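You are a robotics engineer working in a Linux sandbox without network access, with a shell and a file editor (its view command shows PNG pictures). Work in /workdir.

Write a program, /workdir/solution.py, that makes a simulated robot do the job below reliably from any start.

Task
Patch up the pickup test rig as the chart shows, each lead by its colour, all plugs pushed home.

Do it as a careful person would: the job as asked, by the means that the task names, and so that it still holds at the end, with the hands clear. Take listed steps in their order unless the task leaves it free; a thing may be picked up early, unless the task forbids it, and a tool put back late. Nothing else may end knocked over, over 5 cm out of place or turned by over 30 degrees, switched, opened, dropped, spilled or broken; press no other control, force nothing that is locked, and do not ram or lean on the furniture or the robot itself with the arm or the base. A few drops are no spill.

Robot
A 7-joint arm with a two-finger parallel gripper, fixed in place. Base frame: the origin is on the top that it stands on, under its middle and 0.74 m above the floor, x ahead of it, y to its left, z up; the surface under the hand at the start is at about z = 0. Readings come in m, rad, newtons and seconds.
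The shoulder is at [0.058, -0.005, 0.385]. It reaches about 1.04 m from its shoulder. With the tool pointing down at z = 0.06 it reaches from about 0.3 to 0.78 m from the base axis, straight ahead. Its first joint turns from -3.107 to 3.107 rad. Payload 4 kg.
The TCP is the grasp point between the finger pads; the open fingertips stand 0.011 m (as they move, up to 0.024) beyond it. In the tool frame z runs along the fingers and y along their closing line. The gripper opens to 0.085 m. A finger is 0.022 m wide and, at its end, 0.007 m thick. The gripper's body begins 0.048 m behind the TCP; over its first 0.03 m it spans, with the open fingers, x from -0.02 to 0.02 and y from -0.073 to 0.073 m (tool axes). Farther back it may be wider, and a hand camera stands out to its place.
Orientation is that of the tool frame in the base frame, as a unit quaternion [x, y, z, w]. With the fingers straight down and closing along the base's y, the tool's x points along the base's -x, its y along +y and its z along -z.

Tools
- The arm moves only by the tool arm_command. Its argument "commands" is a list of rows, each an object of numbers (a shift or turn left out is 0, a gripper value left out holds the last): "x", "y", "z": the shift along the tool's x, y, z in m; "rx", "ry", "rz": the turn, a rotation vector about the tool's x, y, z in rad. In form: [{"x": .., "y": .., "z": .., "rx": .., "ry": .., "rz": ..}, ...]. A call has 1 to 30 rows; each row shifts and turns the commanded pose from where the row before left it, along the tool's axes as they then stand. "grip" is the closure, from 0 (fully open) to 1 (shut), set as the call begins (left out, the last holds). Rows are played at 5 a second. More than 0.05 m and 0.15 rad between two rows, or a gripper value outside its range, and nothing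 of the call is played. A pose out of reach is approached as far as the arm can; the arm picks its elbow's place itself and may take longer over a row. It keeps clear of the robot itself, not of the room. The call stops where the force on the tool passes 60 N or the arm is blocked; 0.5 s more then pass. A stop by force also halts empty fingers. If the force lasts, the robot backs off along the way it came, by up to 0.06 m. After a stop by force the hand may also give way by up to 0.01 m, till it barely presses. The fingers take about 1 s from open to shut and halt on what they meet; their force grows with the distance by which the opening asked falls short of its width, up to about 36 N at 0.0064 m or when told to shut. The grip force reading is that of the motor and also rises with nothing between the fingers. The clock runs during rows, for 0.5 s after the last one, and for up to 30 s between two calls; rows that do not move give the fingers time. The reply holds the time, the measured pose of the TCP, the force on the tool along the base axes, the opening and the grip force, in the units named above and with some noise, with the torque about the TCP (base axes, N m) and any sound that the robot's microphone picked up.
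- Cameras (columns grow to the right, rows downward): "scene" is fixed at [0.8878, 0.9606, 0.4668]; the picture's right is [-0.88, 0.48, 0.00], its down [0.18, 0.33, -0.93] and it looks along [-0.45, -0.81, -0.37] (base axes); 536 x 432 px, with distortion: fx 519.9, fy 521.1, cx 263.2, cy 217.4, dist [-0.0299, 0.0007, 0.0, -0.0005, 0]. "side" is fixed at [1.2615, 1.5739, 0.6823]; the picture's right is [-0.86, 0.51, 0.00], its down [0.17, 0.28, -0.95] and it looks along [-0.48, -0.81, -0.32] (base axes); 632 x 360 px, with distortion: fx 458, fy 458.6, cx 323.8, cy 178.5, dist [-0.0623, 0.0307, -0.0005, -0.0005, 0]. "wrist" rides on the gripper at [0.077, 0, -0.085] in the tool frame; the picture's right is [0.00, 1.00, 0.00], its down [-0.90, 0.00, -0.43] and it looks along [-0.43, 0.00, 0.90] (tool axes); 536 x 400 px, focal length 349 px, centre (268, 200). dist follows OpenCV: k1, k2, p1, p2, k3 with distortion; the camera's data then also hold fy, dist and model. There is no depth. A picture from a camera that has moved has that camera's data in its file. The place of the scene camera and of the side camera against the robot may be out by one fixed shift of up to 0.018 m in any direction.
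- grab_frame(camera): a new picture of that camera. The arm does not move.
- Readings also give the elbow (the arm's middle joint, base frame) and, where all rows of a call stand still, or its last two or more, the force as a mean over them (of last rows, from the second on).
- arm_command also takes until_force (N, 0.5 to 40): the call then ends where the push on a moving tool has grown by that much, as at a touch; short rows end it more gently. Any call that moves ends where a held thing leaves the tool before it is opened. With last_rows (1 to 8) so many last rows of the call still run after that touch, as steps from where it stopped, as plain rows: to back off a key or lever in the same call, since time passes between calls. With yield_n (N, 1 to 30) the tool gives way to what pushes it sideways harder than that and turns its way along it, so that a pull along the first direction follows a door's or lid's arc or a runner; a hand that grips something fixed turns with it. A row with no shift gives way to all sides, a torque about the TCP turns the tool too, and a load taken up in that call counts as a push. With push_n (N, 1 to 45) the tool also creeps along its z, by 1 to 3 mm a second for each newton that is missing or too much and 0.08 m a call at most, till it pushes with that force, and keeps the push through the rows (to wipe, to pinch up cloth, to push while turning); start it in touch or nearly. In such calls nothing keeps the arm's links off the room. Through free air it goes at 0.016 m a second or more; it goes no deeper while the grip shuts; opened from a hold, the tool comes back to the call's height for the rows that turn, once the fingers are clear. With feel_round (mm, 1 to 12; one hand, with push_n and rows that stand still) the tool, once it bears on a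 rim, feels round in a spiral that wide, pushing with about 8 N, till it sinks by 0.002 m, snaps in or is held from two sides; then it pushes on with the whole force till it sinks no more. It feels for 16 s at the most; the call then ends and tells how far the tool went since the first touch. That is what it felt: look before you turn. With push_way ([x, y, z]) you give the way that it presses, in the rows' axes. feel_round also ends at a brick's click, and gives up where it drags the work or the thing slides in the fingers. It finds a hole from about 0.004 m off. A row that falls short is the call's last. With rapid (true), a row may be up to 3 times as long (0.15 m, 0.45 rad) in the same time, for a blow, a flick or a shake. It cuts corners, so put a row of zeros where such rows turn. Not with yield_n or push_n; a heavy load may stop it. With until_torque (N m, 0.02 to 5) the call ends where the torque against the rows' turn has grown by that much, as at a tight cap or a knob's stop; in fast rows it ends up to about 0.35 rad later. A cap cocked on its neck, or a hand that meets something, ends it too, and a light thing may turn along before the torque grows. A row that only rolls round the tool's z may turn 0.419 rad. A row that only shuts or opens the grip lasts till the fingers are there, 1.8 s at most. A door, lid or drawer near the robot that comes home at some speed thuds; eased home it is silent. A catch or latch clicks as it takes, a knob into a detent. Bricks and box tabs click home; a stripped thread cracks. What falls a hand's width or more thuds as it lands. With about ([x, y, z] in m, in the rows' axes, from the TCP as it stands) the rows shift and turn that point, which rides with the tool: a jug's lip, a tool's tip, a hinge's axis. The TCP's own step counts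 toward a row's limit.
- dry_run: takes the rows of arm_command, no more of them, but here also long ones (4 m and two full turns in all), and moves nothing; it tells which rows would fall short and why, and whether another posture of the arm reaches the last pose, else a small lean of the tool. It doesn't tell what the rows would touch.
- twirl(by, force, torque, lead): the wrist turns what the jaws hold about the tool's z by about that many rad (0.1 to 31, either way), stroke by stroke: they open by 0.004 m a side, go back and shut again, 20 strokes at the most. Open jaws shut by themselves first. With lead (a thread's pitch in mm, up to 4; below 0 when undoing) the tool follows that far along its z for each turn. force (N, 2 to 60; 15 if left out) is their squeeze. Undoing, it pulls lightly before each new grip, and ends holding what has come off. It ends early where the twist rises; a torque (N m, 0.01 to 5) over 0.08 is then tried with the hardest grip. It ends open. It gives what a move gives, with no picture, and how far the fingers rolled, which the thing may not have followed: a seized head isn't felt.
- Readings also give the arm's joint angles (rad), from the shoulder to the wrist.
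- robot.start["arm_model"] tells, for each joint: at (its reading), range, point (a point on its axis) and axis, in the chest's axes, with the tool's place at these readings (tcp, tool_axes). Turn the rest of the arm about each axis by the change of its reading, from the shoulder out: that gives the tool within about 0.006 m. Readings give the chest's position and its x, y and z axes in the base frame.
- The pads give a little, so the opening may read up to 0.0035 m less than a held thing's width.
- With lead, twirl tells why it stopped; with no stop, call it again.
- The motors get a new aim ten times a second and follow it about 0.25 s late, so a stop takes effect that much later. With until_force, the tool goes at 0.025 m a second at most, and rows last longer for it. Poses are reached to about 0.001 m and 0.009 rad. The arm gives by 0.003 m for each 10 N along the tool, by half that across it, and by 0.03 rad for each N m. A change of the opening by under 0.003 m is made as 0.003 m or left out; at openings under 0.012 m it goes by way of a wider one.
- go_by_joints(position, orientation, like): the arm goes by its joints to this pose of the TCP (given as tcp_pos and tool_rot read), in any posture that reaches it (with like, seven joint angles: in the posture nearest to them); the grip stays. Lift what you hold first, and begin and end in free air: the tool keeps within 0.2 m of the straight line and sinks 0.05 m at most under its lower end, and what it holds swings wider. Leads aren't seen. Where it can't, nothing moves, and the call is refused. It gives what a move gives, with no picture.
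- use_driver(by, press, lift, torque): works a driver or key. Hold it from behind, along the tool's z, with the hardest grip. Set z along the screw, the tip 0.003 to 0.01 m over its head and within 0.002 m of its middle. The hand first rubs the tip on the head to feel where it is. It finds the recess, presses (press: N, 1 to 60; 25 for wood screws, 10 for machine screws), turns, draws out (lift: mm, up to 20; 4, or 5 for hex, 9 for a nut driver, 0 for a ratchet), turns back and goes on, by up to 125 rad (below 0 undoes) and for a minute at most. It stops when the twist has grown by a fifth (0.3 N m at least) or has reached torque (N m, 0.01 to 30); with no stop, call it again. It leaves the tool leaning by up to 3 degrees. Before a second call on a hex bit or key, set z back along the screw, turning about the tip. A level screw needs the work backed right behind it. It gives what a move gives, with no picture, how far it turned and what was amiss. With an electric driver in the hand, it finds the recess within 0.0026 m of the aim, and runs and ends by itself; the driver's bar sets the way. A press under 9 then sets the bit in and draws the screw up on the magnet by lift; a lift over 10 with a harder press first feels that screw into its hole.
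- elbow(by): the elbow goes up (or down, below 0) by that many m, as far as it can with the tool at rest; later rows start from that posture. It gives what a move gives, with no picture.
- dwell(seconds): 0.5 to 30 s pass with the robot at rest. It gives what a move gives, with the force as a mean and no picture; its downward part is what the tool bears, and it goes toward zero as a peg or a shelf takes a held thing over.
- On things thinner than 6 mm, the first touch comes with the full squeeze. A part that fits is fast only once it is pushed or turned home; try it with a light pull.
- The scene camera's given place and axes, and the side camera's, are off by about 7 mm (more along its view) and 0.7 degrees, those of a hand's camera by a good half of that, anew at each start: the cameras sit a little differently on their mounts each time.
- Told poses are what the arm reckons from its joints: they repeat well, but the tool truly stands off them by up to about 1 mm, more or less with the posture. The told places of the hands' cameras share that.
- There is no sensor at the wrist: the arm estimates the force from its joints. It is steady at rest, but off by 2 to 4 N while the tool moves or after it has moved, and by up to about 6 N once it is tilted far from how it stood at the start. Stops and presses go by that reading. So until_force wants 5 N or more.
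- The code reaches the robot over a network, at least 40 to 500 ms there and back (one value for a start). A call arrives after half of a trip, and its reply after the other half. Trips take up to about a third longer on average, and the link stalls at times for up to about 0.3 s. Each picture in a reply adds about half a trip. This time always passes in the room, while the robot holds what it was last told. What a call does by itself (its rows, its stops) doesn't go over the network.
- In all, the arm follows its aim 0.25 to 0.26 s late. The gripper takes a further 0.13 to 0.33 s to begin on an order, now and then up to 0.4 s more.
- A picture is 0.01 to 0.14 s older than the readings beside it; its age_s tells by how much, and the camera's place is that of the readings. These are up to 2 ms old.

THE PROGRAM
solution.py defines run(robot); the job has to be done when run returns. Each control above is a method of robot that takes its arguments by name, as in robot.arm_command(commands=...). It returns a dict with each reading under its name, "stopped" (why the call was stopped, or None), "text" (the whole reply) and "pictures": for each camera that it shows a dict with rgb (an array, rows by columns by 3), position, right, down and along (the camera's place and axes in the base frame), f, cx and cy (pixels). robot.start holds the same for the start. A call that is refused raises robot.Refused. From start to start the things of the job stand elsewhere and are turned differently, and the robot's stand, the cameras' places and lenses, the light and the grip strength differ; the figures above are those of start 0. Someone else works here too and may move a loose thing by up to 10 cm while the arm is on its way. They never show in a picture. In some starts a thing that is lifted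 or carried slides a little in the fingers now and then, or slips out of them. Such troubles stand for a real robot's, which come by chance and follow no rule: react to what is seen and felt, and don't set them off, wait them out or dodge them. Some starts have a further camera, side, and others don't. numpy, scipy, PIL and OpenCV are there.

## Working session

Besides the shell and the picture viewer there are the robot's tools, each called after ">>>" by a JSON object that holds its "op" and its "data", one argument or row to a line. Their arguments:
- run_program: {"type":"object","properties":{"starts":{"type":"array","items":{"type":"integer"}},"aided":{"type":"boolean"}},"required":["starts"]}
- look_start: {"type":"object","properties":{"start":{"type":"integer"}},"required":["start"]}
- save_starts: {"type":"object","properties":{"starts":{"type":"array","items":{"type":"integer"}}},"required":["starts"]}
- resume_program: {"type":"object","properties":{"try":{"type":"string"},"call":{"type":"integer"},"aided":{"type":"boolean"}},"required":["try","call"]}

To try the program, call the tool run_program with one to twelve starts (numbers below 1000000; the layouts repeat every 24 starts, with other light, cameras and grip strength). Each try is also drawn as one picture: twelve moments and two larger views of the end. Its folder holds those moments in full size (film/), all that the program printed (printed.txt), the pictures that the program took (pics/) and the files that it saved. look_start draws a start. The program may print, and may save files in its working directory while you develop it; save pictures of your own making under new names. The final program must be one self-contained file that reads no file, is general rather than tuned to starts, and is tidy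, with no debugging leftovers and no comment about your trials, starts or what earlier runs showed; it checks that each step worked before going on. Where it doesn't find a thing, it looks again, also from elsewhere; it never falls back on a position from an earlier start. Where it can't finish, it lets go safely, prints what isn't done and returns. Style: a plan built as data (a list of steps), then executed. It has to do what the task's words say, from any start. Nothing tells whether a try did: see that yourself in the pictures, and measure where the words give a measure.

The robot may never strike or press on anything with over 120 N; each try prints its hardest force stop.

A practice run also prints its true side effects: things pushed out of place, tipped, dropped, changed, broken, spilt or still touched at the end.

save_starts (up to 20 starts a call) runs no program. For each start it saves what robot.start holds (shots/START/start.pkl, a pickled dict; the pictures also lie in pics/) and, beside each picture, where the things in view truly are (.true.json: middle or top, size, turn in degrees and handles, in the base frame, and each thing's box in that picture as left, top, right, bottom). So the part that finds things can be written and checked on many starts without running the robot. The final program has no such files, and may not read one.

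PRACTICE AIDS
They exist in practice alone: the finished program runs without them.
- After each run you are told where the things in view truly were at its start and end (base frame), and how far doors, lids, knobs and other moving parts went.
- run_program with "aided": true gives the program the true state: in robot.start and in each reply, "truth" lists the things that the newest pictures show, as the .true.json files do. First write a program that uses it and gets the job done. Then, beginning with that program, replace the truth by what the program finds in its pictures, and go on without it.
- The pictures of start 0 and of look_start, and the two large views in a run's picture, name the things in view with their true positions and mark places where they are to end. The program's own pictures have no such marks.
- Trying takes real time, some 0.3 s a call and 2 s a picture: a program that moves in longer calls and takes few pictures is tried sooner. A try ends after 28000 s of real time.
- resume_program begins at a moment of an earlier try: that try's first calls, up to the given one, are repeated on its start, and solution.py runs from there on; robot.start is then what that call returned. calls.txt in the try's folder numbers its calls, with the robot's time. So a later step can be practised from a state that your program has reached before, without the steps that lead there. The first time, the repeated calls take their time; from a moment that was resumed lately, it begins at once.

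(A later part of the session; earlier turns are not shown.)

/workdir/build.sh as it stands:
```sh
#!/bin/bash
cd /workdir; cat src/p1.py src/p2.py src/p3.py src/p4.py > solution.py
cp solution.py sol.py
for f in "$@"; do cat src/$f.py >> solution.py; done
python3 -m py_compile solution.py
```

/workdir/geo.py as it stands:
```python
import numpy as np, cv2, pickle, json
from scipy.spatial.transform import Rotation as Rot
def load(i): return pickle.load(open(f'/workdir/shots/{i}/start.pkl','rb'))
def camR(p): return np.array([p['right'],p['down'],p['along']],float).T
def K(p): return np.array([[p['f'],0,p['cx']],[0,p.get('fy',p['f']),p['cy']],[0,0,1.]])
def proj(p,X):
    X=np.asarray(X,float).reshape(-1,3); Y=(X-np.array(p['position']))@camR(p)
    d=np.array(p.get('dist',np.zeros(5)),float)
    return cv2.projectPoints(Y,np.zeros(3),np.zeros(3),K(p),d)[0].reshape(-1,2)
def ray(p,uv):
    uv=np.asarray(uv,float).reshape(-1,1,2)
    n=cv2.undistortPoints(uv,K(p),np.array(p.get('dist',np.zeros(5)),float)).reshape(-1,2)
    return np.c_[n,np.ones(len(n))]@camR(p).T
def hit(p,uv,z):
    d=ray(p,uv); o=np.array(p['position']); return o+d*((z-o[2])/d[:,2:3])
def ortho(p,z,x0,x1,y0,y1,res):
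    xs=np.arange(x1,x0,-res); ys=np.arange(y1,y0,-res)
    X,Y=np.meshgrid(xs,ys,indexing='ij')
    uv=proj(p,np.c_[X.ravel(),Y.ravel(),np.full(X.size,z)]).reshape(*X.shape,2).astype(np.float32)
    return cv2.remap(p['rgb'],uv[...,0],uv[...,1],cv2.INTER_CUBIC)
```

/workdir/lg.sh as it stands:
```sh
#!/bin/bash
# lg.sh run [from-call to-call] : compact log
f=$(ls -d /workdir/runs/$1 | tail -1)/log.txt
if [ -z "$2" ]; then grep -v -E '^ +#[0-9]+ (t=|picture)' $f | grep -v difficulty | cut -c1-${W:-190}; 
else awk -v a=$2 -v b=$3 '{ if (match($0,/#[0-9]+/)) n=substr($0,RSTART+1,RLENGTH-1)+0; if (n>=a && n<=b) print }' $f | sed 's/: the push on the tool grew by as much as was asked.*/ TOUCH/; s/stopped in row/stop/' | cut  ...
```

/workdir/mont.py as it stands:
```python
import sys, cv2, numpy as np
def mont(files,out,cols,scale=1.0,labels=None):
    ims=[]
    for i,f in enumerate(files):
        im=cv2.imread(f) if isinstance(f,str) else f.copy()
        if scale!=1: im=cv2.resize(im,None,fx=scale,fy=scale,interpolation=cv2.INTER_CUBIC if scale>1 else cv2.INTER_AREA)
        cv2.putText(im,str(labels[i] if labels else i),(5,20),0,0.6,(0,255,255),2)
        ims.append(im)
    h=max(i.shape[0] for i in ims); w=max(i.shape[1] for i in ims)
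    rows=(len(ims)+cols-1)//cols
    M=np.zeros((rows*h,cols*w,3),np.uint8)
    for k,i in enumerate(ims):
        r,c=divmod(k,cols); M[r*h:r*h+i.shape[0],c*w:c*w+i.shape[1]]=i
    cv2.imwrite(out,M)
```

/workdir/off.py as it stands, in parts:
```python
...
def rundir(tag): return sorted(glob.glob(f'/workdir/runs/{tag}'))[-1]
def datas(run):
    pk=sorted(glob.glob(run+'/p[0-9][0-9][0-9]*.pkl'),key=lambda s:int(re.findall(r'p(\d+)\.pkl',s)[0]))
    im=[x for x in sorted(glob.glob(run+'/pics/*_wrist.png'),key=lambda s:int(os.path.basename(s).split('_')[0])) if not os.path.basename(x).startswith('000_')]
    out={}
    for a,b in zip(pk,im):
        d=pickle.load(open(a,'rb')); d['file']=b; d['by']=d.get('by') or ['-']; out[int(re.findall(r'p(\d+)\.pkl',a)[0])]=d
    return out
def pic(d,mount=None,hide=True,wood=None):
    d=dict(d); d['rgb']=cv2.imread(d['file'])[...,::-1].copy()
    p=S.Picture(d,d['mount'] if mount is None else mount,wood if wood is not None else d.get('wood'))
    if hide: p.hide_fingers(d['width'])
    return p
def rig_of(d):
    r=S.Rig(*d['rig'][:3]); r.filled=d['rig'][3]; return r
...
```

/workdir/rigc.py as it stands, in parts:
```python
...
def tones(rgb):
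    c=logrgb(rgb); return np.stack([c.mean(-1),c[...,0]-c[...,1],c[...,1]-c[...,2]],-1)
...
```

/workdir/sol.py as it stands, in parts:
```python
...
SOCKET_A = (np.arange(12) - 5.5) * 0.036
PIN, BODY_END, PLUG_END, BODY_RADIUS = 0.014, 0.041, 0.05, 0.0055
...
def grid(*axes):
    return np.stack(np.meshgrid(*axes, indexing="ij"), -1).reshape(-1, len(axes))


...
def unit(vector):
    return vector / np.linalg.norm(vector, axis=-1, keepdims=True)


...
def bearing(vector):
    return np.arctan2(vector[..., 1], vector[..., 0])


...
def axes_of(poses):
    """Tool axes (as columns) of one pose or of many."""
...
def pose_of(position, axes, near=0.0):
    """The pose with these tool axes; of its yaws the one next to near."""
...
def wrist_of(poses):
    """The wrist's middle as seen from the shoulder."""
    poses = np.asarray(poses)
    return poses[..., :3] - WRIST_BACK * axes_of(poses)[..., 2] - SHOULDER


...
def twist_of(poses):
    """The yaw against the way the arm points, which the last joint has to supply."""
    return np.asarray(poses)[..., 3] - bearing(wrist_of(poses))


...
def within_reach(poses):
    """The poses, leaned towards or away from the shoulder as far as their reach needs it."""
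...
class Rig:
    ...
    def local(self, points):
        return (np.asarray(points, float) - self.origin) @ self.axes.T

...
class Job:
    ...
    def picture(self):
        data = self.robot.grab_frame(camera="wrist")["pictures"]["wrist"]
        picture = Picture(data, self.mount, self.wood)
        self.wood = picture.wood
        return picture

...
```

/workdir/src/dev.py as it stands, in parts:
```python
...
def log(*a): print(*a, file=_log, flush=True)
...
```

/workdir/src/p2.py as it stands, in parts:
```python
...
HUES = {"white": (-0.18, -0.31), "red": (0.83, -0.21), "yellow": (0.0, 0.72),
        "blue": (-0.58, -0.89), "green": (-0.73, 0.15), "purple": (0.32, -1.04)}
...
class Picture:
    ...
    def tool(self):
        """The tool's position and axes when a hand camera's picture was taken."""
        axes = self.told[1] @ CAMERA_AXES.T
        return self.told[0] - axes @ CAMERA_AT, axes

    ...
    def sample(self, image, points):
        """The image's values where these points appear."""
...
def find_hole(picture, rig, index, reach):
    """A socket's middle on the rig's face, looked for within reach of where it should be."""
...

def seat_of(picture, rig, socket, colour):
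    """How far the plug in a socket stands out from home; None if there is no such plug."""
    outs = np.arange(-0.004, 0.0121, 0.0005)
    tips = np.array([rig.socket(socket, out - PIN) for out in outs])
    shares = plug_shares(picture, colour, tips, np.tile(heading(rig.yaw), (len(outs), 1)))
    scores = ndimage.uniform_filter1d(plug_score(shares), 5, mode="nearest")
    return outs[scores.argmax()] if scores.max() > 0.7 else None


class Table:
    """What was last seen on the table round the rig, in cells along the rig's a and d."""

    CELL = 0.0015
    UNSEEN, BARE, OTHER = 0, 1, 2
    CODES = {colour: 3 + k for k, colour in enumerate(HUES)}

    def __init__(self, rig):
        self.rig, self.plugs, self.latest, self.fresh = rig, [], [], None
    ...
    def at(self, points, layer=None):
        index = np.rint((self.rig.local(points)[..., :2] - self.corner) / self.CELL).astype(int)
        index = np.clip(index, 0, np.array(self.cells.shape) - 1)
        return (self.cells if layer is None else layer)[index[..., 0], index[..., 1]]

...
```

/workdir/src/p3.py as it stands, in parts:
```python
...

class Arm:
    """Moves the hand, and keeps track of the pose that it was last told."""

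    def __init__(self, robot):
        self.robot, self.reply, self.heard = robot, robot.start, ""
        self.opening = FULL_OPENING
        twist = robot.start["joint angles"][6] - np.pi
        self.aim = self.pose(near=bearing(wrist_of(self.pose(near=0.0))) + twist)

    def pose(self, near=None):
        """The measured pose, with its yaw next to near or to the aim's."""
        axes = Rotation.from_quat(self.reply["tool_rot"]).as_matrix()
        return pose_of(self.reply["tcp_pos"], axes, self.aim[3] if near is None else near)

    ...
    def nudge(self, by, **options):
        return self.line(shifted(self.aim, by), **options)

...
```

```bash
cd /workdir && W=170 ./lg.sh 010_start12 178 191; ./lg.sh 010_start12 | grep dry | tail -3 | cut -c1-220; grep -n -E "snap|depth|seat_of" runs/010_start0/log.txt | sed 's/ q=\[[^]]*\]//; s/stopped in row/stop/; s/: the force on the tool changed by as much as was asked; the comman[a-z ]*/ T /' | grep -v 'depth (11\|depth (0)' | cut -c1-150; echo; grep -B3 -A1 -E "seat_of.* (0.0035|0.0050)" runs/010_start0/log.txt >/dev/null; W=180 ./lg.sh 010_start0 72 82| sed 's/ q=\[[^]]*\]//'; tail -22 runs/010_start18/log.txt | cut -c1-200 | head -17
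```

```text
    #178 t=248 n=1 adz=[0.127, 0.0203, 0.0607] F=[-0.2, 0.4, -1.8] w=0.0108 q=[0.6, 0.8, 0.3, 2.4, 1.3, -0.2, -0.1]  
    #179 t=249 n=1 adz=[0.127, 0.0203, 0.0607] F=[0.5, 0.3, -1.9] w=0.0196 q=[0.6, 0.8, 0.3, 2.4, 1.3, -0.2, -0.1]  
    #180 t=251 n=6 adz=[0.1271, 0.0185, 0.1209] F=[-1.1, -1.0, -1.4] w=0.0196 q=[0.8, 0.6, 0.5, 2.4, 2.1, -0.3, -0.9]  
    #181 picture ['insert', 'patch']
  = seat_of (_, _, 9, blue) -0.0005
= difficulty (white) 4.2756
= difficulty (yellow) 4.5720
= difficulty (green) 3.9251
= difficulty (purple) 1.9915
> patch (purple)
 > close_in (purple, (7, 11))
    #183 t=259 n=15 adz=[0.2513, 0.137, 0.0863] F=[-0.2, -1.8, 1.0] w=0.0256 q=[1.3, 0.7, 0.3, 2.3, 2.6, -0.4, -0.5]  
    #184 picture ['close_in', 'patch']
 = close_in  G(purple at [0.2465, 0.1251, 0.0055] yaw 1.64 tilt -0.09 lean [-0.17  0.08] op 0.026 hold 0.23 cost 1.97 tip [-0.0369  0.      0.0193])
 > take (G(purple at [0.2465, 0.1251, 0.0055] yaw 1.64 tilt -0.09 lean [-0.17  0.08] op 0.026 hold 0.23 cost 1.97 tip [-0.0369  0.      0.0193]))
    #185 t=263 n=5 adz=[0.2534, 0.1305, 0.0413] F=[-1.1, -0.6, -0.1] w=0.0256 q=[1.2, 0.9, 0.2, 2.3, 2.6, -0.2, -0.5]  
    #186 t=264 n=2 adz=[0.2535, 0.1305, 0.0415] F=[-1.1, -0.7, -0.2] w=0.0256 q=[1.2, 0.9, 0.2, 2.3, 2.6, -0.2, -0.5]  
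    #187 t=266 n=10 adz=[0.2544, 0.1282, 0.0271] F=[0.5, -1.1, -0.2] w=0.0256 q=[1.2, 0.9, 0.1, 2.3, 2.5, -0.2, -0.4] stop 10: the force on the tool changed by as much as
    #188 t=268 n=1 adz=[0.2544, 0.1282, 0.0271] F=[0.3, -0.9, -1.1] w=0.0108 q=[1.2, 0.9, 0.1, 2.3, 2.5, -0.2, -0.4]  
    #189 picture ['take', 'patch']
    #190 t=270 n=7 adz=[0.2493, 0.138, 0.0867] F=[-0.8, -1.2, -1.3] w=0.0108 q=[1.3, 0.7, 0.3, 2.3, 2.6, -0.4, -0.5]  
 > hang ()
    #191 dry: row 8, 9, 10, 11, 12, 13, 14 (row 8: the arm would meet the robot's body; short by 0.024 m and 0.017 rad; another posture of the arm reaches the last pose)
    #268 dry: row 1, 2, 3, 4, 5, 6, 7, 8, 9, 10, 11, 12, 13, 14 (row 1: the arm would meet the robot's body; short by 0.006 m and 0.035 rad; another posture of the arm reaches the last pose)
    #269 dry: row 1, 2, 3, 4, 5, 6, 7, 8, 9, 10, 11, 12, 13, 14 (row 1: the arm would meet the robot's body; short by 0.006 m and 0.052 rad; another posture of the arm reaches the last pose)
    #270 dry: row 1, 2, 3, 4, 5, 6, 7, 8, 9, 10, 11, 12, 13, 14 (row 1: the arm would meet the robot's body; short by 0.005 m and 0.035 rad; another posture of the arm reaches the last pose)
63:  = depth (5) 0.0081
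64:    #50 t=85 n=17 adz=[-0.0179, 0.0199, 0.0605] F=[-0.8, 2.6, -1.4] w=0.0107 stop 15 T 
71:  = seat_of (_, _, 5, blue) 0.0000
100:  = depth (9) 0.0091
108:  = seat_of (_, _, 9, blue) 0.0035
143:  = depth (7) 0.0073
144:    #110 t=185 n=17 adz=[0.0538, 0.0209, 0.0608] F=[0.5, 3.2, -1.3] w=0.0107 stop 15 T 
151:  = seat_of (_, _, 7, purple) -0.0005
250:  = depth (3) 0.0099
251:    #192 t=303 n=17 adz=[-0.09, 0.0193, 0.0605] F=[-0.5, 1.2, -0.7] w=0.0107 stop 16 T 
258:  = seat_of (_, _, 3, yellow) 0.0000
286:  = depth (8) 0.0080
287:    #221 t=345 n=17 adz=[0.0902, 0.0214, 0.061] F=[0.6, 2.3, -0.9] w=0.0107 stop 14 T 
294:  = seat_of (_, _, 8, yellow) -0.0005
390:  = depth (1) 0.0066
398:  = seat_of (_, _, 1, red) 0.0050

    #72 t=115 n=6 adz=[0.1267, 0.0442, 0.0618] F=[0.8, 0.4, -0.4] w=0.0107  
    #73 t=116 n=2 adz=[0.1268, 0.0441, 0.062] F=[0.8, 0.6, -0.6] w=0.0107  
    #74 t=117 n=1 adz=[0.1268, 0.044, 0.0604] F=[0.5, 0.6, -0.2] w=0.0107  
    #75 picture ['insert', 'patch']
    #76 t=118 n=2 adz=[0.1268, 0.0443, 0.0614] F=[0.5, 0.4, -0.5] w=0.0107  
    #77 t=119 n=1 adz=[0.1266, 0.0443, 0.0613] F=[0.4, 0.4, -0.5] w=0.0107  
    #78 t=120 n=1 adz=[0.1266, 0.0443, 0.06] F=[0.0, 0.5, -0.7] w=0.0107  
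    #79 t=124 n=21 adz=[0.1261, 0.0262, 0.0592] F=[0.9, 1.7, -1.2] w=0.0107 stop 17: the force on the tool changed by as much as was asked; 
  = depth (9) 0.0091
    #80 t=126 n=17 adz=[0.1261, 0.0242, 0.0596] F=[0.8, 0.7, 0.0] w=0.0107 stop 11: the force on the tool changed by as much as was asked; t
    #81 picture ['insert', 'patch']
  > let_go ()
    #82 t=128 n=1 adz=[0.1259, 0.0244, 0.0593] F=[2.4, 1.6, -3.6] w=0.0107  
  = depth (1) -0.1973
    #310 picture ['insert', 'patch']
    #311 t=513 n=1 adz=[-0.2561, 0.2101, 0.2935] F=[1.9, 2.0, 0.2] w=0.0109 q=[1.9, 1.2, 2.5, 2.4, -0.5, 1.8, 2.7]  
    #312 t=514 n=22 adz=[-0.2585, 0.2106, 0.2961] F=[1.6, 1.9, 0.1] w=0.0109 q=[1.9, 1.2, 2.5, 2.4, -0.5, 1.8, 2.7]  
    #313 t=515 n=21 adz=[-0.2605, 0.2105, 0.299] F=[1.4, 1.2, -0.2] w=0.0109 q=[1.9, 1.2, 2.5, 2.4, -0.5, 1.8, 2.7]  
    #314 t=516 n=13 adz=[-0.257, 0.2106, 0.2945] F=[1.3, 2.3, 0.2] w=0.0109 q=[1.9, 1.2, 2.5, 2.4, -0.5, 1.8, 2.7]  
    #315 t=517 n=12 adz=[-0.257, 0.2107, 0.2942] F=[1.3, 2.3, 0.0] w=0.0109 q=[1.9, 1.2, 2.5, 2.4, -0.5, 1.8, 2.7]  
    #316 t=522 n=21 adz=[-0.2555, 0.2099, 0.2942] F=[1.3, 2.0, -0.3] w=0.0109 q=[1.9, 1.2, 2.5, 2.4, -0.5, 1.8, 2.7]  
  = depth (1) -0.1982
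    #317 picture ['insert', 'patch']
    #318 t=523 n=1 adz=[-0.2572, 0.2109, 0.2938] F=[1.2, 1.6, 0.1] w=0.0109 q=[1.9, 1.2, 2.5, 2.4, -0.5, 1.8, 2.7]  
    #319 t=524 n=21 adz=[-0.2591, 0.211, 0.2965] F=[0.3, 2.0, -0.2] w=0.0109 q=[1.9, 1.2, 2.5, 2.4, -0.5, 1.8, 2.7]  
    #320 t=525 n=21 adz=[-0.2592, 0.2112, 0.2964] F=[0.1, 2.3, 0.7] w=0.0109 q=[1.9, 1.2, 2.5, 2.4, -0.5, 1.8, 2.7] stopped in row 2: the arm was blocked (arm near the robot's body); the commanded pos
 ! insert the arm was stopped: stopped in row 2: the arm was blocked (arm near the robot's body); the commanded pose is now the measured one
! patch the arm was stopped: stopped in row 2: the arm was blocked (arm near the robot's body); the commanded pose is now the measured one
> recover ()
 > let_go ()
```

```bash
cd /workdir && python3 - <<'E'
from geo import *
m=load(0)['arm_model']
for k,v in m.items():
    if k=='joints':
        for j in v: print(j)
    else: print(k,v)
E
W=200 ./lg.sh 010_start18 268 303 | sed 's/ F=\[[^]]*\]//; s/ w=[0-9.]*//' | grep -v -E 'picture|difficulty'; ./lg.sh 010_start18 0 268 | grep -o 't=[0-9]* n=[0-9][0-9] adz.*' | sed 's/ F=\[[^]]*\]//; s/ w=[0-9.]*//' | grep -v stop | cut -c1-100
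```

```text
at [-0.46949, 0.65275, -0.94702, 1.45438, 0.53512, 1.3083, 2.62393]
range [[-3.05433, 3.05433], [-2.19911, 2.19911], [-3.05433, 3.05433], [0.03491, 2.53073], [-3.05433, 3.05433], [-2.04204, 2.04204], [-3.05433, 3.05433]]
point [[0.06, 0.0, -0.1283], [0.0576, -0.0048, 0.0], [0.1686, -0.0683, 0.1672], [0.2806, -0.1209, 0.3374], [0.4534, -0.016, 0.2864], [0.5422, 0.0349, 0.2589], [0.542, 0.0351, 0.0914]]
axis [[0.0, 0.0, 1.0], [0.4524, 0.8918, 0.0], [-0.5417, 0.2747, -0.7944], [-0.3109, 0.8126, 0.493], [-0.8387, -0.4786, 0.26], [-0.4955, 0.8686, 0.0006], [0.0008, -0.0002, 1.0]]
slides [False, False, False, False, False, False, False]
tcp [0.5419, 0.0351, -0.0506]
tool_axes [[-1.0, -0.0007, 0.0008], [-0.0007, 1.0, 0.0002], [-0.0008, 0.0002, -1.0]]
    #268 t=444 n=1 adz=[-0.0195, 0.0416, 0.0552] q=[2.5, -0.8, 3.1, 2.4, 0.4, -0.1, -3.0]  
    #269 t=447 n=21 adz=[-0.0205, 0.0326, 0.0551] q=[2.5, -0.8, 3.0, 2.4, 0.4, -0.0, -3.0] stop 12: the force on the tool changed by as much as was asked; the commanded pos
  = depth (5) 0.0004
    #271 t=448 n=1 adz=[-0.0199, 0.0388, 0.0551] q=[2.5, -0.8, 3.1, 2.4, 0.4, -0.1, -3.0]  
 ! insert the pin does not find its socket
! patch the pin does not find its socket
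> recover ()
 > let_go ()
    #272 t=449 n=1 adz=[-0.0192, 0.0385, 0.055] q=[2.5, -0.8, 3.1, 2.4, 0.4, -0.0, -3.0]  
    #273 t=450 n=1 adz=[-0.0193, 0.0385, 0.055] q=[2.5, -0.8, 3.1, 2.4, 0.4, -0.0, -3.0]  
    #274 t=452 n=6 adz=[-0.0133, 0.0394, 0.1148] q=[2.4, -0.6, 2.9, 2.4, 0.2, 0.2, -2.8]  
> patch (red)
 > close_in (red, (1, 4))
    #276 t=459 n=10 adz=[0.1929, 0.1922, 0.0836] q=[1.6, -0.7, 2.9, 2.3, 0.9, 0.2, -1.7]  
    #279 t=463 n=5 adz=[0.2165, 0.1603, 0.084] q=[1.6, -0.8, 2.8, 2.2, 0.8, 0.3, -1.8]  
    #282 t=466 n=5 adz=[0.1932, 0.1925, 0.0842] q=[1.6, -0.7, 2.9, 2.3, 0.9, 0.2, -1.7]  
    #285 t=470 n=5 adz=[0.2165, 0.1593, 0.084] q=[1.6, -0.8, 2.8, 2.2, 0.9, 0.3, -1.7]  
 = close_in  G(red at [0.2082, 0.1563, 0.0055] yaw 0.94 tilt 0.00 lean [ 0. -0.] op 0.026 hold 0.70 cost 0.67 tip [-0.037  -0.      0.0185])
 > take (G(red at [0.2082, 0.1563, 0.0055] yaw 0.94 tilt 0.00 lean [ 0. -0.] op 0.026 hold 0.70 cost 0.67 tip [-0.037  -0.      0.0185]))
    #287 t=474 n=5 adz=[0.2178, 0.1607, 0.0376] q=[1.7, -0.9, 3.0, 2.2, 0.9, 0.2, -1.8]  
    #288 t=475 n=2 adz=[0.2179, 0.1608, 0.038] q=[1.7, -0.9, 3.0, 2.2, 0.9, 0.2, -1.8]  
    #289 t=476 n=1 adz=[0.2159, 0.1617, 0.038] q=[1.7, -0.9, 3.0, 2.2, 0.9, 0.2, -1.8]  
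    #290 t=478 n=10 adz=[0.2175, 0.1606, 0.0238] q=[1.8, -0.9, 3.0, 2.2, 0.9, 0.1, -1.8] stop 9: the force on the tool changed by as much as was asked; the commanded pose n
    #291 t=480 n=1 adz=[0.2175, 0.1607, 0.0242] q=[1.8, -0.9, 3.0, 2.2, 0.9, 0.1, -1.8]  
    #293 t=482 n=7 adz=[0.2152, 0.1621, 0.0841] q=[1.6, -0.8, 2.8, 2.2, 0.8, 0.3, -1.7]  
 > hang ()
    #295 t=486 n=15 adz=[0.2199, 0.1617, 0.3999] q=[1.0, -0.2, 2.1, 1.8, 0.2, 1.3, -1.1]  
 > lay_towards_socket ()
    #297 t=492 n=23 adz=[-0.0805, 0.0668, 0.4894] q=[1.6, 0.5, 2.4, 1.8, -0.3, 1.7, 1.0]  
    #298 t=496 n=22 adz=[-0.3066, 0.0874, 0.4893] q=[1.8, 0.9, 2.4, 1.7, -0.6, 2.0, 2.3]  
    #299 t=499 n=22 adz=[-0.2555, 0.2088, 0.3027] q=[1.9, 1.2, 2.5, 2.4, -0.5, 1.8, 2.7]  
 = lay_towards_socket  (1, [0.3078, 0.0502, 0.0605, 0.0034, -0.3, -0.001], [0.2469, 0.3219, 0.0])
 > insert (1, [0.3078, 0.0502, 0.0605, 0.0034, -0.3, -0.001])
    #300 t=500 n=6 adz=[-0.2534, 0.2091, 0.2931] q=[1.9, 1.2, 2.5, 2.4, -0.5, 1.8, 2.7]  
    #301 t=501 n=2 adz=[-0.2535, 0.2092, 0.2932] q=[1.9, 1.2, 2.5, 2.4, -0.5, 1.8, 2.7]  
    #302 t=502 n=12 adz=[-0.2535, 0.2092, 0.2932] q=[1.9, 1.2, 2.5, 2.4, -0.5, 1.8, 2.7]  
    #303 t=503 n=12 adz=[-0.2535, 0.2092, 0.2932] q=[1.9, 1.2, 2.5, 2.4, -0.5, 1.8, 2.7]  
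t=8 n=10 adz=[0.0007, 0.1303, 0.4104] q=[0.2, -0.4, 0.5, 2.1, 0.2, 1.4, -3.0]  
t=14 n=24 adz=[-0.0699, 0.0612, 0.2973] q=[0.9, -0.0, 1.0, 2.3, 0.0, 0.9, 0.0]  
t=19 n=23 adz=[-0.1193, 0.0596, 0.1093] q=[0.1, 0.6, 0.1, 2.5, -0.3, 0.2, 2.8]  
t=25 n=24 adz=[-0.0616, 0.0596, 0.1998] q=[0.5, 0.3, 0.9, 2.4, -0.4, 0.6, 0.5]  
t=30 n=23 adz=[0.0016, 0.0595, 0.2001] q=[0.5, 0.8, 1.6, 2.4, -1.0, 1.0, -1.4]  
t=38 n=10 adz=[0.0009, -0.0203, 0.3993] q=[1.1, 0.5, 2.4, 2.3, -1.0, 1.3, -1.4]  
t=43 n=14 adz=[0.4801, 0.1694, 0.3841] q=[1.5, -0.9, 2.3, 0.8, 0.6, 1.7, -0.8]  
t=52 n=25 adz=[-0.4969, 0.1213, 0.3649] q=[1.4, 0.5, 0.2, 1.4, 0.0, 1.5, -2.7]  
t=58 n=20 adz=[0.2515, 0.1967, 0.3837] q=[0.9, -1.0, 1.2, 1.7, 0.9, 1.8, 0.3]  
t=67 n=17 adz=[-0.2979, 0.0539, 0.0827] q=[3.0, -1.2, 2.0, 2.4, 1.6, 1.0, -0.5]  
t=82 n=15 adz=[-0.2995, 0.0594, 0.4004] q=[2.6, -0.7, 1.1, 1.9, 0.6, 1.6, 0.1]  
t=87 n=21 adz=[-0.0394, 0.0795, 0.4888] q=[1.4, -0.7, 0.8, 1.8, 0.5, 1.8, -1.0]  
t=92 n=21 adz=[0.2142, 0.3099, 0.453] q=[0.3, -0.5, 1.3, 1.7, 0.5, 1.6, -2.1]  
t=97 n=20 adz=[0.0909, 0.0573, 0.1098] q=[2.2, -0.6, 2.9, 2.3, 0.6, 0.2, -2.9]  
t=119 n=12 adz=[0.2849, 0.374, 0.294] q=[0.6, -0.7, 2.2, 1.6, 0.4, 1.3, -0.9]  
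t=126 n=25 adz=[0.2036, 0.2886, 0.0822] q=[0.7, -1.3, 1.9, 2.3, 1.4, 1.1, 1.0]  
t=142 n=16 adz=[0.0724, 0.1563, 0.1007] q=[1.3, -1.1, 2.0, 2.5, 1.5, 0.9, -1.8]  
t=146 n=15 adz=[-0.0875, 0.0559, 0.1108] q=[2.7, -0.6, 2.9, 2.5, 0.3, 0.2, -3.1]  
t=195 n=20 adz=[-0.206, -0.0098, 0.1701] q=[2.7, -0.6, 2.3, 2.3, 0.8, 0.6, -1.7]  
t=199 n=19 adz=[-0.3151, -0.0506, 0.0834] q=[3.0, -1.1, 2.1, 2.1, 1.4, 1.0, -0.3]  
t=214 n=15 adz=[-0.3206, -0.0193, 0.4004] q=[2.7, -0.6, 1.4, 1.7, 0.6, 1.5, 0.1]  
t=219 n=21 adz=[0.0255, 0.0765, 0.4901] q=[1.2, -0.6, 0.9, 1.7, 0.5, 1.8, -0.9]  
t=224 n=20 adz=[0.4357, 0.1872, 0.4414] q=[1.3, -0.8, 2.0, 0.9, 0.7, 1.8, -2.1]  
t=229 n=20 adz=[0.1621, 0.0587, 0.1112] q=[1.8, -0.7, 2.6, 2.2, 0.8, 0.4, -3.0]  
t=250 n=10 adz=[0.3183, 0.2939, 0.2953] q=[0.8, -0.4, 2.4, 1.9, 0.1, 0.8, -2.3]  
t=256 n=20 adz=[0.3481, 0.2551, 0.2006] q=[0.8, -0.9, 2.0, 1.9, 0.9, 0.9, -0.6]  
t=260 n=20 adz=[0.3756, 0.217, 0.0833] q=[1.0, -1.4, 1.9, 1.7, 1.4, 1.3, 1.6]  
t=277 n=17 adz=[0.1945, 0.1387, 0.1016] q=[1.2, -1.0, 2.0, 2.2, 1.4, 0.9, -1.1]  
t=281 n=17 adz=[0.0144, 0.0578, 0.1128] q=[2.5, -0.6, 3.0, 2.5, 0.6, 0.1, -3.1]  
t=336 n=16 adz=[0.3081, 0.1165, 0.0846] q=[1.5, -1.0, 2.5, 1.9, 0.9, 0.7, -1.0]  
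t=352 n=15 adz=[0.2967, 0.1197, 0.4003] q=[1.2, -0.5, 2.0, 1.5, 0.5, 1.4, -0.6]  
t=356 n=17 adz=[0.1892, 0.3211, 0.3674] q=[0.6, -0.0, 2.3, 2.0, 0.0, 1.1, -1.4]  
t=360 n=17 adz=[0.1259, 0.0626, 0.109] q=[2.0, -0.7, 2.8, 2.3, 0.7, 0.3, -3.0]  
t=384 n=11 adz=[0.1228, 0.3711, 0.271] q=[0.2, -0.1, 2.1, 2.3, 0.1, 0.8, -0.9]  
t=392 n=28 adz=[0.2186, 0.293, 0.0811] q=[0.8, -1.1, 2.1, 2.3, 1.5, 0.9, 0.9]  
t=408 n=16 adz=[0.0957, 0.1745, 0.0998] q=[1.3, -1.0, 2.1, 2.5, 1.5, 0.8, -1.7]  
t=412 n=15 adz=[-0.0165, 0.0589, 0.1091] q=[2.3, -0.6, 2.9, 2.5, 0.5, 0.1, -3.1]  
```

```bash
cd /workdir
python3 - <<'E'
s=open('/workdir/src/p3.py').read()
s=s.replace('''class Arm:
''','''class Joints:
    """The arm's joints, from the model that the robot gives of itself."""

    def __init__(self, start):
        model, chest = start["arm_model"], np.array(start["chest axes"], float)
        self.at, self.range = np.array(model["at"]), np.array(model["range"]).T
        self.points = model["point"] @ chest + start["chest position"]
        self.axes = unit(model["axis"] @ chest)
        self.tcp = model["tcp"] @ chest + start["chest position"]
        self.tool = (model["tool_axes"] @ chest).T

    def forward(self, angles):
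        """The TCP's positions and the tool's axes for rows of joint angles."""
        positions, axes = np.tile(self.tcp, (len(angles), 1)), self.tool
        for k in reversed(range(7)):
            turns = Rotation.from_rotvec(np.outer(angles[:, k] - self.at[k], self.axes[k]))
            positions = turns.apply(positions - self.points[k]) + self.points[k]
            axes = turns.as_matrix() @ axes
        return positions, axes

    def solve(self, pose):
        """Angles for the pose with the elbow up and the wrist clear of its stops, or None."""
        goal = axes_of(pose)

        def misfit(angles):
            positions, axes = self.forward(angles)
            twist = Rotation.from_matrix(axes @ goal.T).as_rotvec()
            return np.c_[300 * (positions - pose[:3]), 100 * twist, 0.5 * angles[:, [2, 4]],
                         2 * np.maximum(np.abs(angles[:, 6]) - 2.5, 0)]

        def slopes(angles):
            errors = misfit(angles + np.vstack([np.zeros(7), 1e-6 * np.eye(7)]))
            return (errors[1:] - errors[0]).T / 1e-6

        first = [bearing(wrist_of(pose)), 0.6, 0, 1.7, 0, 0.8, np.clip(twist_of(pose) + np.pi, -2.9, 2.9)]
        fit = least_squares(lambda angles: misfit(angles[None])[0], first, slopes,
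                            self.range + [[0.01], [-0.01]], max_nfev=60)
        return fit.x if np.abs(fit.fun[:6]).max() < 0.5 else None

    def poses(self, path):
        """The hand's poses on the way through rows of joint angles."""
        angles = np.vstack([np.linspace(a, b, 4 + int(np.abs(b - a).max() / 0.12))
                            for a, b in zip(path, path[1:])])
        return np.array([pose_of(*frame) for frame in zip(*self.forward(angles))])


class Arm:
''')
open('/workdir/src/p3.py','w').write(s)
E
cat > src/x2.py <<'E'
def run(robot):
    j=Job(robot); arm=j.arm; J=Joints(robot.start); r=j.robot; t=0
    def go(p):
        nonlocal t
        p=np.array(p,float); q=J.solve(p)
        if q is None: log('none',p); return
        try:
            rep=r.go_by_joints(position=p[:3].tolist(),orientation=Rotation.from_matrix(axes_of(p)).as_quat().tolist(),like=q.tolist())
        except robot.Refused as e: log('refused',p,q,e); return
        arm.reply=rep; arm.aim=p
        log('dt %.1f'%(rep['t']-t),'err',(arm.pose()-p),'dq',np.round(np.array(rep['joint angles'])-q,2)); t=rep['t']
        return rep
    rep=go([0.25,0.25,0.42,-2,0,0]); log(rep['text'])
    go([0.25,0.25,0.42,-5,0,0]); go([0.25,0.20,0.42,-5,0,0]); go([0.2,-0.4,0.42,-6,0,0]); go([0.2,-0.4,0.09,-6,0,0]); go([0.2,-0.4,0.04,-6,0,0])
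    go([0.25,-0.3,0.12,-6.28,0,0]); go([0.315,-0.0,0.12,-6.28,0.1,0]); arm.nudge([0,0,-0.05]); arm.nudge([0,0,0.05]);t=arm.reply['t']
    go([0.315,0.02,0.12,0,0.2,0]); arm.nudge([0,0,-0.05]); arm.nudge([0,0,0.05]);t=arm.reply['t']
    go(within_reach([0.2,0.0,0.12,-3,0,0])); go([0.1,0.35,0.3,-3,0,0])
E
./build.sh dev x2; python3 - <<'E'
from off import *
from geo import load
import time
st=load(18); J=S.Joints(st)
print(st['chest axes'],J.forward(np.array([st['joint angles']])),st['tcp_pos'])
for p in ([0.25,0.25,0.42,-2,0,0],[0.315,0,0.06,-6.28,0.1,0],[0.325,0,0.06,0,0,0],[0.315,0.02,0.06,0,0.4,0],[0.7,0.2,0.03,0.5,0,0],S.within_reach([0.2,0.0,0.12,-3,0,0])):
    t=time.time(); print(J.solve(np.array(p,float)),round(time.time()-t,3))
E
```

```text
[[1.0, 0.0004, 0.0], [-0.0004, 1.0, 0.0], [0.0, 0.0, 1.0]] (array([[ 0.5325, -0.1043,  0.2871]]), array([[[-1.    , -0.0001, -0.0005],
        [-0.0001,  1.    , -0.0003],
        [ 0.0005, -0.0003, -1.    ]]])) [0.5334, -0.1039, 0.2869]
[ 0.9158  0.0212 -0.      1.7935 -0.      1.3268  0.2253] 0.017
[-0.2947  0.8162 -0.2263  2.4794 -0.4737 -0.143  -2.5327] 0.01
[ 0.0696  0.785   0.1005  2.4617  0.6071 -0.1248  2.5393] 0.009
[-0.7209  0.9492 -0.4583  2.4098  0.9889  0.0031  2.562 ] 0.008
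[ 0.0307  1.4406 -0.9233  0.822   1.0053  1.2134  2.9367] 0.016
[-0.004   0.6452  0.0024  2.4835  0.0017  0.4006  0.1456] 0.021
```

>>> {"op": "run_program", "data": {
  "starts": [18]
}}

```text
start 18: the program ran to its end; ended at 69 s after 15 calls; force stops 0; side effects: none; picture: runs/011_start18/film.png
truly, at the start (base frame, m): white patch lead middle [0.169, 0.157, 0.003]; white plug middle [0.155, 0.061, 0.006], turned -153.0 degrees; white plug middle [0.195, 0.064, 0.006], turned -123.0 degrees; red patch lead middle [0.121, -0.386, 0.003]; red plug middle [0.159, -0.298, 0.006], turned -111.0 degrees; red plug middle [0.192, -0.321, 0.006], turned 163.0 degrees; yellow patch lead middle [0.261, 0.264, 0.003]; yellow plug middle [0.251, 0.168, 0.006], turned -123.0 degrees; yellow plug middle [0.291, 0.172, 0.006], turned -144.0 degrees; blue patch lead middle [0.266, -0.504, 0.003]; blue plug middle [0.23, -0.414, 0.006], turned -152.0 degrees; blue plug middle [0.269, -0.407, 0.006], turned -1.0 degrees; green patch lead middle [0.428, 0.283, 0.003]; green plug middle [0.395, 0.192, 0.006], turned -165.0 degrees; green plug middle [0.434, 0.186, 0.006], turned -135.0 degrees; purple patch lead middle [0.381, -0.516, 0.003]
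truly, at the end (base frame, m): white patch lead middle [0.169, 0.157, 0.003]; white plug middle [0.155, 0.061, 0.006], turned -153.0 degrees; white plug middle [0.195, 0.064, 0.006], turned -123.0 degrees; red patch lead middle [0.121, -0.386, 0.003]; red plug middle [0.159, -0.298, 0.006], turned -111.0 degrees; red plug middle [0.192, -0.321, 0.006], turned 163.0 degrees; yellow patch lead middle [0.261, 0.264, 0.003]; yellow plug middle [0.251, 0.168, 0.006], turned -123.0 degrees; yellow plug middle [0.291, 0.172, 0.006], turned -144.0 degrees; blue patch lead middle [0.266, -0.504, 0.003]; blue plug middle [0.23, -0.414, 0.006], turned -152.0 degrees; blue plug middle [0.269, -0.407, 0.006], turned -1.0 degrees; green patch lead middle [0.428, 0.283, 0.003]; green plug middle [0.395, 0.192, 0.006], turned -165.0 degrees; green plug middle [0.434, 0.186, 0.006], turned -135.0 degrees; purple patch lead middle [0.381, -0.516, 0.003]
```

```bash
cd /workdir && sed 's/ F=\[[^]]*\]//; s/ w=[0-9.]*//' runs/011_start18/log.txt | cut -c1-330; python3 -c "
import cv2; cv2.imwrite('tmp/m.png',cv2.imread('runs/011_start18/film.png')[:600])"
```

```text
    #1 t=9 n=0 adz=[0.2495, 0.2497, 0.4197] q=[0.8, 0.0, -0.1, 1.8, 0.0, 1.3, 0.2]  
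dt 8.6 err [-0.0005 -0.0003 -0.0003  0.0034  0.0028 -0.0006] dq [-0.09  0.   -0.09  0.    0.   -0.   -0.  ]
t: 8.6
tcp_pos: [0.2495, 0.2497, 0.4197]
tool_rot: [0.841, 0.542, 0.001, -0.001]
contact_force: [0.5, 1.6, 0.8]
torque: [-0.22, 0.19, -0.07]
gripper_width: 0.0851
grasp_force: 0.1
joint angles: [0.826, 0.023, -0.094, 1.794, 0.002, 1.325, 0.225]
elbow: [0.07, 0.003, 0.806]
chest position: [-0.0001, -0.0, 0.3847]
chest axes: [[1.0, 0.0, 0.0], [0.0, 1.0, 0.0], [0.0, 0.0, 1.0]]
    #2 t=18 n=0 adz=[0.2499, 0.2502, 0.4199] q=[0.8, 0.0, -0.1, 1.8, 0.0, 1.3, -2.8]  
dt 9.5 err [-0.0001  0.0002 -0.0001 -0.0006  0.004  -0.002 ] dq [-0.2   0.   -0.2  -0.    0.   -0.01 -0.01]
    #3 t=20 n=0 adz=[0.2501, 0.1994, 0.4202] q=[0.5, -0.1, -0.2, 1.9, -0.0, 1.3, -2.6]  
dt 1.6 err [ 0.0001 -0.0006  0.0002 -0.0006  0.004  -0.002 ] dq [-0.01 -0.   -0.01  0.   -0.   -0.    0.01]
    #4 t=25 n=0 adz=[0.1997, -0.4004, 0.4202] q=[-1.2, 0.3, 0.1, 1.5, -0.0, 1.4, -1.6]  
dt 5.3 err [-0.0003 -0.0004  0.0002  0.0057  0.0042 -0.0014] dq [ 0.05  0.    0.07 -0.   -0.02  0.01  0.03]
    #5 t=29 n=0 adz=[0.1996, -0.3996, 0.0896] q=[-1.2, 0.8, 0.0, 1.9, -0.1, 0.4, -1.5]  
dt 3.7 err [-0.0004  0.0004 -0.0004  0.0057  0.0006 -0.004 ] dq [ 0.02 -0.    0.04  0.   -0.07 -0.    0.07]
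    #6 t=30 n=0 adz=[0.1999, -0.4004, 0.0398] q=[-1.2, 0.9, 0.0, 1.9, -0.1, 0.3, -1.5]  
dt 1.2 err [-0.0001 -0.0004 -0.0002  0.0057  0.0006 -0.004 ] dq [ 0.02 -0.    0.03  0.   -0.09 -0.    0.09]
    #7 t=32 n=0 adz=[0.2504, -0.2997, 0.1203] q=[-1.0, 0.6, 0.0, 2.2, -0.1, 0.4, -2.1]  
dt 2.3 err [ 0.0004  0.0003  0.0003  0.0048 -0.      0.004 ] dq [ 0.03 -0.    0.04 -0.   -0.05  0.    0.05]
    #8 t=35 n=0 adz=[0.3147, -0.0005, 0.1203] q=[-0.2, 0.6, -0.1, 2.5, -0.5, 0.1, -2.5]  
dt 2.9 err [-0.0003 -0.0005  0.0003 -0.0032  0.      0.004 ] dq [ 0.01 -0.    0.01 -0.   -0.01  0.01  0.01]
    #9 t=36 n=3 adz=[0.3152, 0.0002, 0.0693] q=[-0.3, 0.8, -0.2, 2.5, -0.5, -0.1, -2.5]  
    #10 t=38 n=3 adz=[0.3147, 0.0001, 0.1202] q=[-0.2, 0.6, -0.1, 2.5, -0.5, 0.1, -2.5]  
    #11 t=53 n=0 adz=[0.3151, 0.0201, 0.12] q=[-0.5, 0.7, -0.5, 2.5, 0.7, 0.2, 2.5]  
dt 15.5 err [ 0.0001  0.0001  0.     -0.004   0.0003  0.0036] dq [-0.    0.   -0.01 -0.    0.01  0.01 -0.01]
    #12 t=54 n=3 adz=[0.3144, 0.0198, 0.0693] q=[-0.3, 0.8, -0.2, 2.5, 0.8, -0.1, 2.5]  
    #13 t=56 n=3 adz=[0.3149, 0.0194, 0.1202] q=[-0.6, 0.7, -0.5, 2.5, 0.8, 0.2, 2.5]  
    #14 t=64 n=0 adz=[0.1997, -0.0001, 0.1197] q=[0.0, 0.6, 0.0, 2.5, -0.0, 0.4, 0.2]  
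dt 7.8 err [-0.0003 -0.0001 -0.0003  0.0012  0.0007 -0.0025] dq [ 0.01 -0.    0.02  0.   -0.02 -0.01  0.03]
    #15 t=69 n=0 adz=[0.0999, 0.3502, 0.3004] q=[1.4, 0.2, -0.0, 2.0, 0.0, 0.9, -1.3]  
dt 5.1 err [-0.0001  0.0002  0.0004  0.0006 -0.0038 -0.0023] dq [-0.02  0.   -0.03 -0.01  0.01  0.01 -0.02]
```

View /workdir/tmp/m.png

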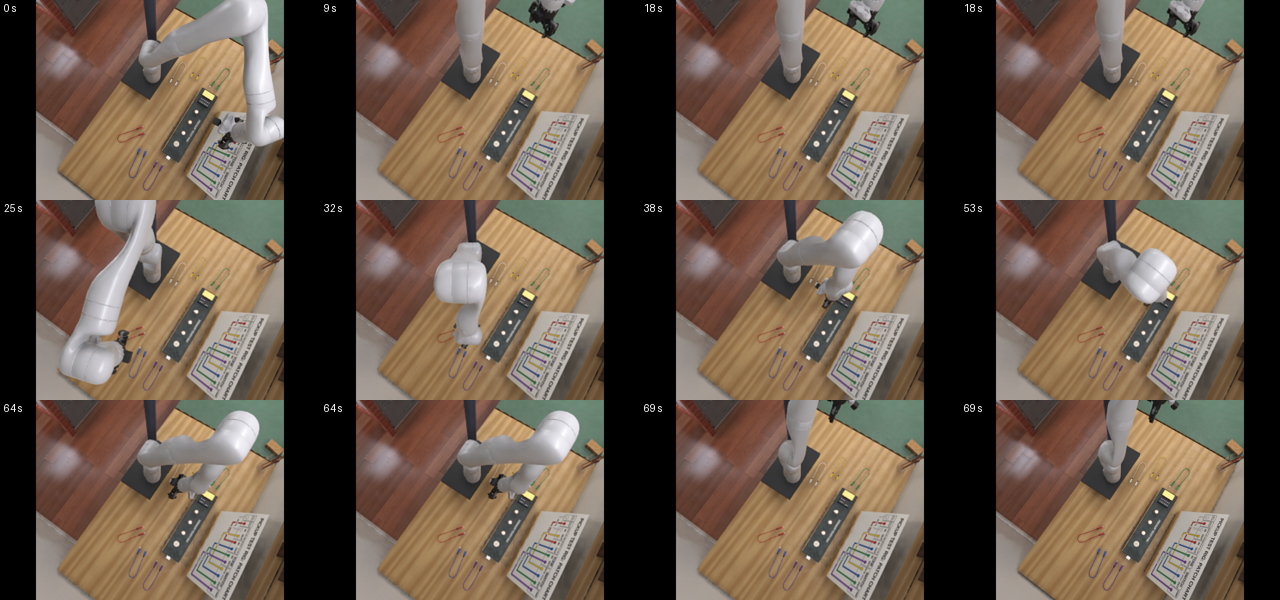

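```bash
cd /workdir && python3 - <<'E'
s=open('/workdir/src/p2.py').read()
a=s.index('def seat_of'); b=s.index('class Table:')
s=s[:a]+'''def body_ends(picture, colour, tip, way, reach=0.007):
    """For a plug that should have this tip and way: by how much the front and the rear end of
    its body appear shifted along it, and how sharp the weaker of the two ends is."""
    hue = (0.5, *HUES[colour]) if colour == "white" else (0.15, *HUES[colour])
    tint = np.ascontiguousarray(picture.tones @ unit(np.array(hue, np.float32)))
    side = unit(np.cross(picture.position - tip, way))
    axes = np.array([way, side, np.cross(way, side)])
    shifts = np.arange(-reach, reach + 1e-6, 0.0001)
    rim = np.array([-0.0035, -0.0028, 0.0028, 0.0035])
    front = np.c_[np.full(4, -PIN), rim, np.sqrt(BODY_RADIUS ** 2 - rim ** 2)]
    rear = grid([-BODY_END], [-0.001, 0.0, 0.001], [0.0042])
    found = []
    for edge, inward in ((front, -1), (rear, 1)):
        points = tip + edge @ axes + shifts[:, None, None] * way
        step = sum(picture.sample(tint, points + inward * gap * way).mean(1)
                   - picture.sample(tint, points - inward * gap * way).mean(1)
                   for gap in (0.0003, 0.0007, 0.0012)) / 3
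        found.append((shifts[step.argmax()], step.max()))
    return np.array(found)[:, 0], min(found[0][1], found[1][1])


def side_offset(picture, tip, way):
    """How far to its left a held plug appears, from the mirror line of its boot."""
    side = unit(np.cross(picture.position - tip, way))
    light = np.ascontiguousarray(picture.tones[..., 0])
    shifts = np.arange(-0.002, 0.00201, 0.00005)
    half = grid(-np.linspace(BODY_END - 0.008, BODY_END + 0.006, 15), np.linspace(0.001, 0.011, 26))
    middles = tip + half[:, :1] * way + shifts[:, None, None] * side
    left, right = (picture.sample(light, middles + sign * half[:, 1:] * side) for sign in (1, -1))
    likeness = [np.corrcoef(np.diff(a), np.diff(b))[0, 1] for a, b in zip(left, right)]
    return shifts[np.argmax(likeness)] * side


'''+s[b:]
open('/workdir/src/p2.py','w').write(s)
E
./build.sh; python3 - <<'E'
from off import *
for run in ('010_start0','010_start12','010_start18'):
    D=datas(rundir(run)); print(run); last=None; n=0
    for k,d in D.items():
        if d['held'] is None or d['by'][0] not in ('take','insert'): continue
        n=0 if d['by'][0]=='take' else n+1
        if n>2: continue
        p=pic(d,hide=False); pos,ax=p.tool(); c,tip,way=d['held']; tip=tip*[1,0,1]; way=S.unit(way*[1,0,1]); T=pos+ax@tip; W=ax@way
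        sh,q=S.body_ends(p,c,T,W); so=S.side_offset(p,T,W)@ax[:,1]
        r=rig_of(d); txt=''
        if n==1:
            i=int(np.argmin(abs(S.SOCKET_A-r.local(T)[0]))); h=S.find_hole(p,r,i,0.003); txt=f'tip {np.round(1000*(r.local(T)-[S.SOCKET_A[i],0,S.SOCKET_Z]),1)} hole '+str(None if h is None else np.round(1000*(r.local(h)-[S.SOCKET_A[i],0,S.SOCKET_Z]),1))
        print(k,d['by'][0][0],c[:3],np.round(sh*1000,1),'%.2f'%q,'side %.2f'%(so*1000),txt,end=' | ' if n<2 else '\n')
    print()
E
```

```text
010_start0
36 t blu [0.6 0.1] 0.48 side 0.85  | 45 i blu [1.2 0.2] 0.57 side 0.80 tip [ 0.4  8.5 -0.3] hole [0.  0.  0.2] | 51 i blu [1.1 0.1] 0.22 side 0.85 
68 t blu [-0.5 -1.3] 0.59 side 0.90  | 75 i blu [ 0.6 -1.3] 0.53 side 0.85 tip [ 0.9  8.1 -0. ] hole [ 0.  -0.   0.8] | 81 i blu [ 0.6 -1.2] 0.40 side 0.85 
95 t pur [1.2 0.3] 0.54 side 0.85  | 105 i pur [1.5 0.2] 0.60 side 0.85 tip [-0.7  8.2  0. ] hole [ 0.2 -0.   0.5] | 111 i pur [1.1 0.2] 0.28 side 0.85 
129 t pur [0.7 0. ] 0.49 side 0.85  | 137 i pur [ 0.7 -0.2] 0.59 side 0.85 tip [4.4 7.9 0.1] hole [-1.5 -0.   1.6] | 141 i pur [ 0.8 -0.2] 0.58 side 0.80 
178 t yel [-1.6 -1.9] 0.58 side 0.85  | 187 i yel [-1.6 -1.9] 0.70 side 0.85 tip [0.1 7.6 0.1] hole [ 0.1  0.  -0. ] | 193 i yel [-1.5 -1.9] 0.29 side 0.85 
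210 t yel [0.8 0.1] 0.33 side 0.85  | 216 i yel [0.8 0.5] 0.66 side 0.85 tip [ 4.2  8.4 -0.6] hole [-1.5 -0.   0.7] | 222 i yel [0.9 0.5] 0.34 side 0.85 
236 t whi [-1.5 -2.2] 0.30 side 0.85  | 245 i whi [-1.4 -2.2] 0.42 side 0.85 tip [-0.9  8.7  0.1] hole [-0.  -0.  -0.4] | 250 i whi [-1.4 -2.2] 0.60 side 0.85 
284 t red [1.2 0.7] 0.39 side 0.85  | 293 i red [1.3 0.5] 0.57 side 0.85 tip [-0.7  7.8  0.4] hole [-0.2 -0.  -0.4] | 299 i red [2.1 0.1] 0.47 side 0.85 

010_start12
51 t red [ 0.1 -1. ] 0.25 side 1.60  | 61 i red [ 2.6 -0.4] 0.32 side 1.45 tip [-1.3  8.8  0.4] hole [ 1.8 -0.  -1.1] | 65 i red [ 2.7 -0.2] 0.33 side 1.45 
95 t red [ 0.3 -0.6] 0.32 side 1.65  | 102 i red [2.1 0.8] 0.36 side 1.50 tip [ 0.5  8.6 -0.4] hole [-0.2 -0.  -0.6] | 108 i red [2.2 0.8] 0.23 side 1.50 
121 t blu [-0.5 -1.7] 0.27 side 2.00  | 131 i blu [ 1.5 -0.9] 0.34 side 1.50 tip [-0.4  8.9  0. ] hole [-0.  -0.  -0.2] | 135 i blu [ 1.5 -1. ] 0.34 side 1.50 
165 t blu [ 0.7 -0.3] 0.46 side 1.70  | 171 i blu [ 1.6 -0.4] 0.35 side 1.50 tip [0.5 8.5 1.1] hole [-0.3 -0.   0.7] | 177 i blu [ 1.6 -0.4] 0.26 side 1.55 
189 t pur [ 0.  -0.7] 0.35 side 1.65  | 
010_start18
36 t yel [-0.4 -1. ] 0.48 side -0.65  | 47 i yel [-0.1 -1.1] 0.68 side -0.65 tip [ 1.5  8.  -0.3] hole [0.1 0.  0. ] | 52 i yel [-0.1 -1. ] 0.27 side -0.60 
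69 t yel [-0.7 -1.2] 0.32 side -0.70  | 79 i yel [-0.9 -1.1] 0.74 side -0.65 tip [-3.6  8.8  0.1] hole [ 1.6 -0.  -0. ] | 84 i yel [-0.8 -1.2] 0.71 side -0.65 
117 t gre [ 0.2 -0.3] 0.49 side -0.60  | 127 i gre [ 0.3 -0.4] 0.53 side -0.65 tip [0.8 8.2 0.6] hole [-0.2  0.  -0.5] | 133 i gre [-5.  -0.5] 0.17 side -0.60 
151 t gre [ 0.5 -0.3] 0.42 side -0.60  | 160 i gre [ 0.1 -0.3] 0.50 side -0.60 tip [-1.9 16.2 30.4] hole None | 165 i gre [ 0.1 -0.3] 0.52 side -0.60 
202 t blu [ 0.4 -0.5] 0.46 side -0.60  | 213 i blu [ 0.4 -0.8] 0.59 side -0.65 tip [1.3 7.6 0.2] hole [ 0.   0.  -0.3] | 219 i blu [ 0.  -0.7] 0.22 side -0.60 
236 t blu [ 0.1 -1. ] 0.51 side -0.65  | 245 i blu [-0.3 -1.2] 0.52 side -0.65 tip [-3.4  8.1 -0. ] hole [-0.   0.   0.2] | 250 i blu [-0.3 -1. ] 0.54 side -0.60 
292 t red [1.1 0.7] 0.47 side -0.55  | 304 i red [1.3 0.8] 0.45 side -0.60 tip [-18.2 198.4 232.3] hole [-0.5 -0.  -0.6] | 310 i red [1.2 0.8] 0.48 side -0.60 
```

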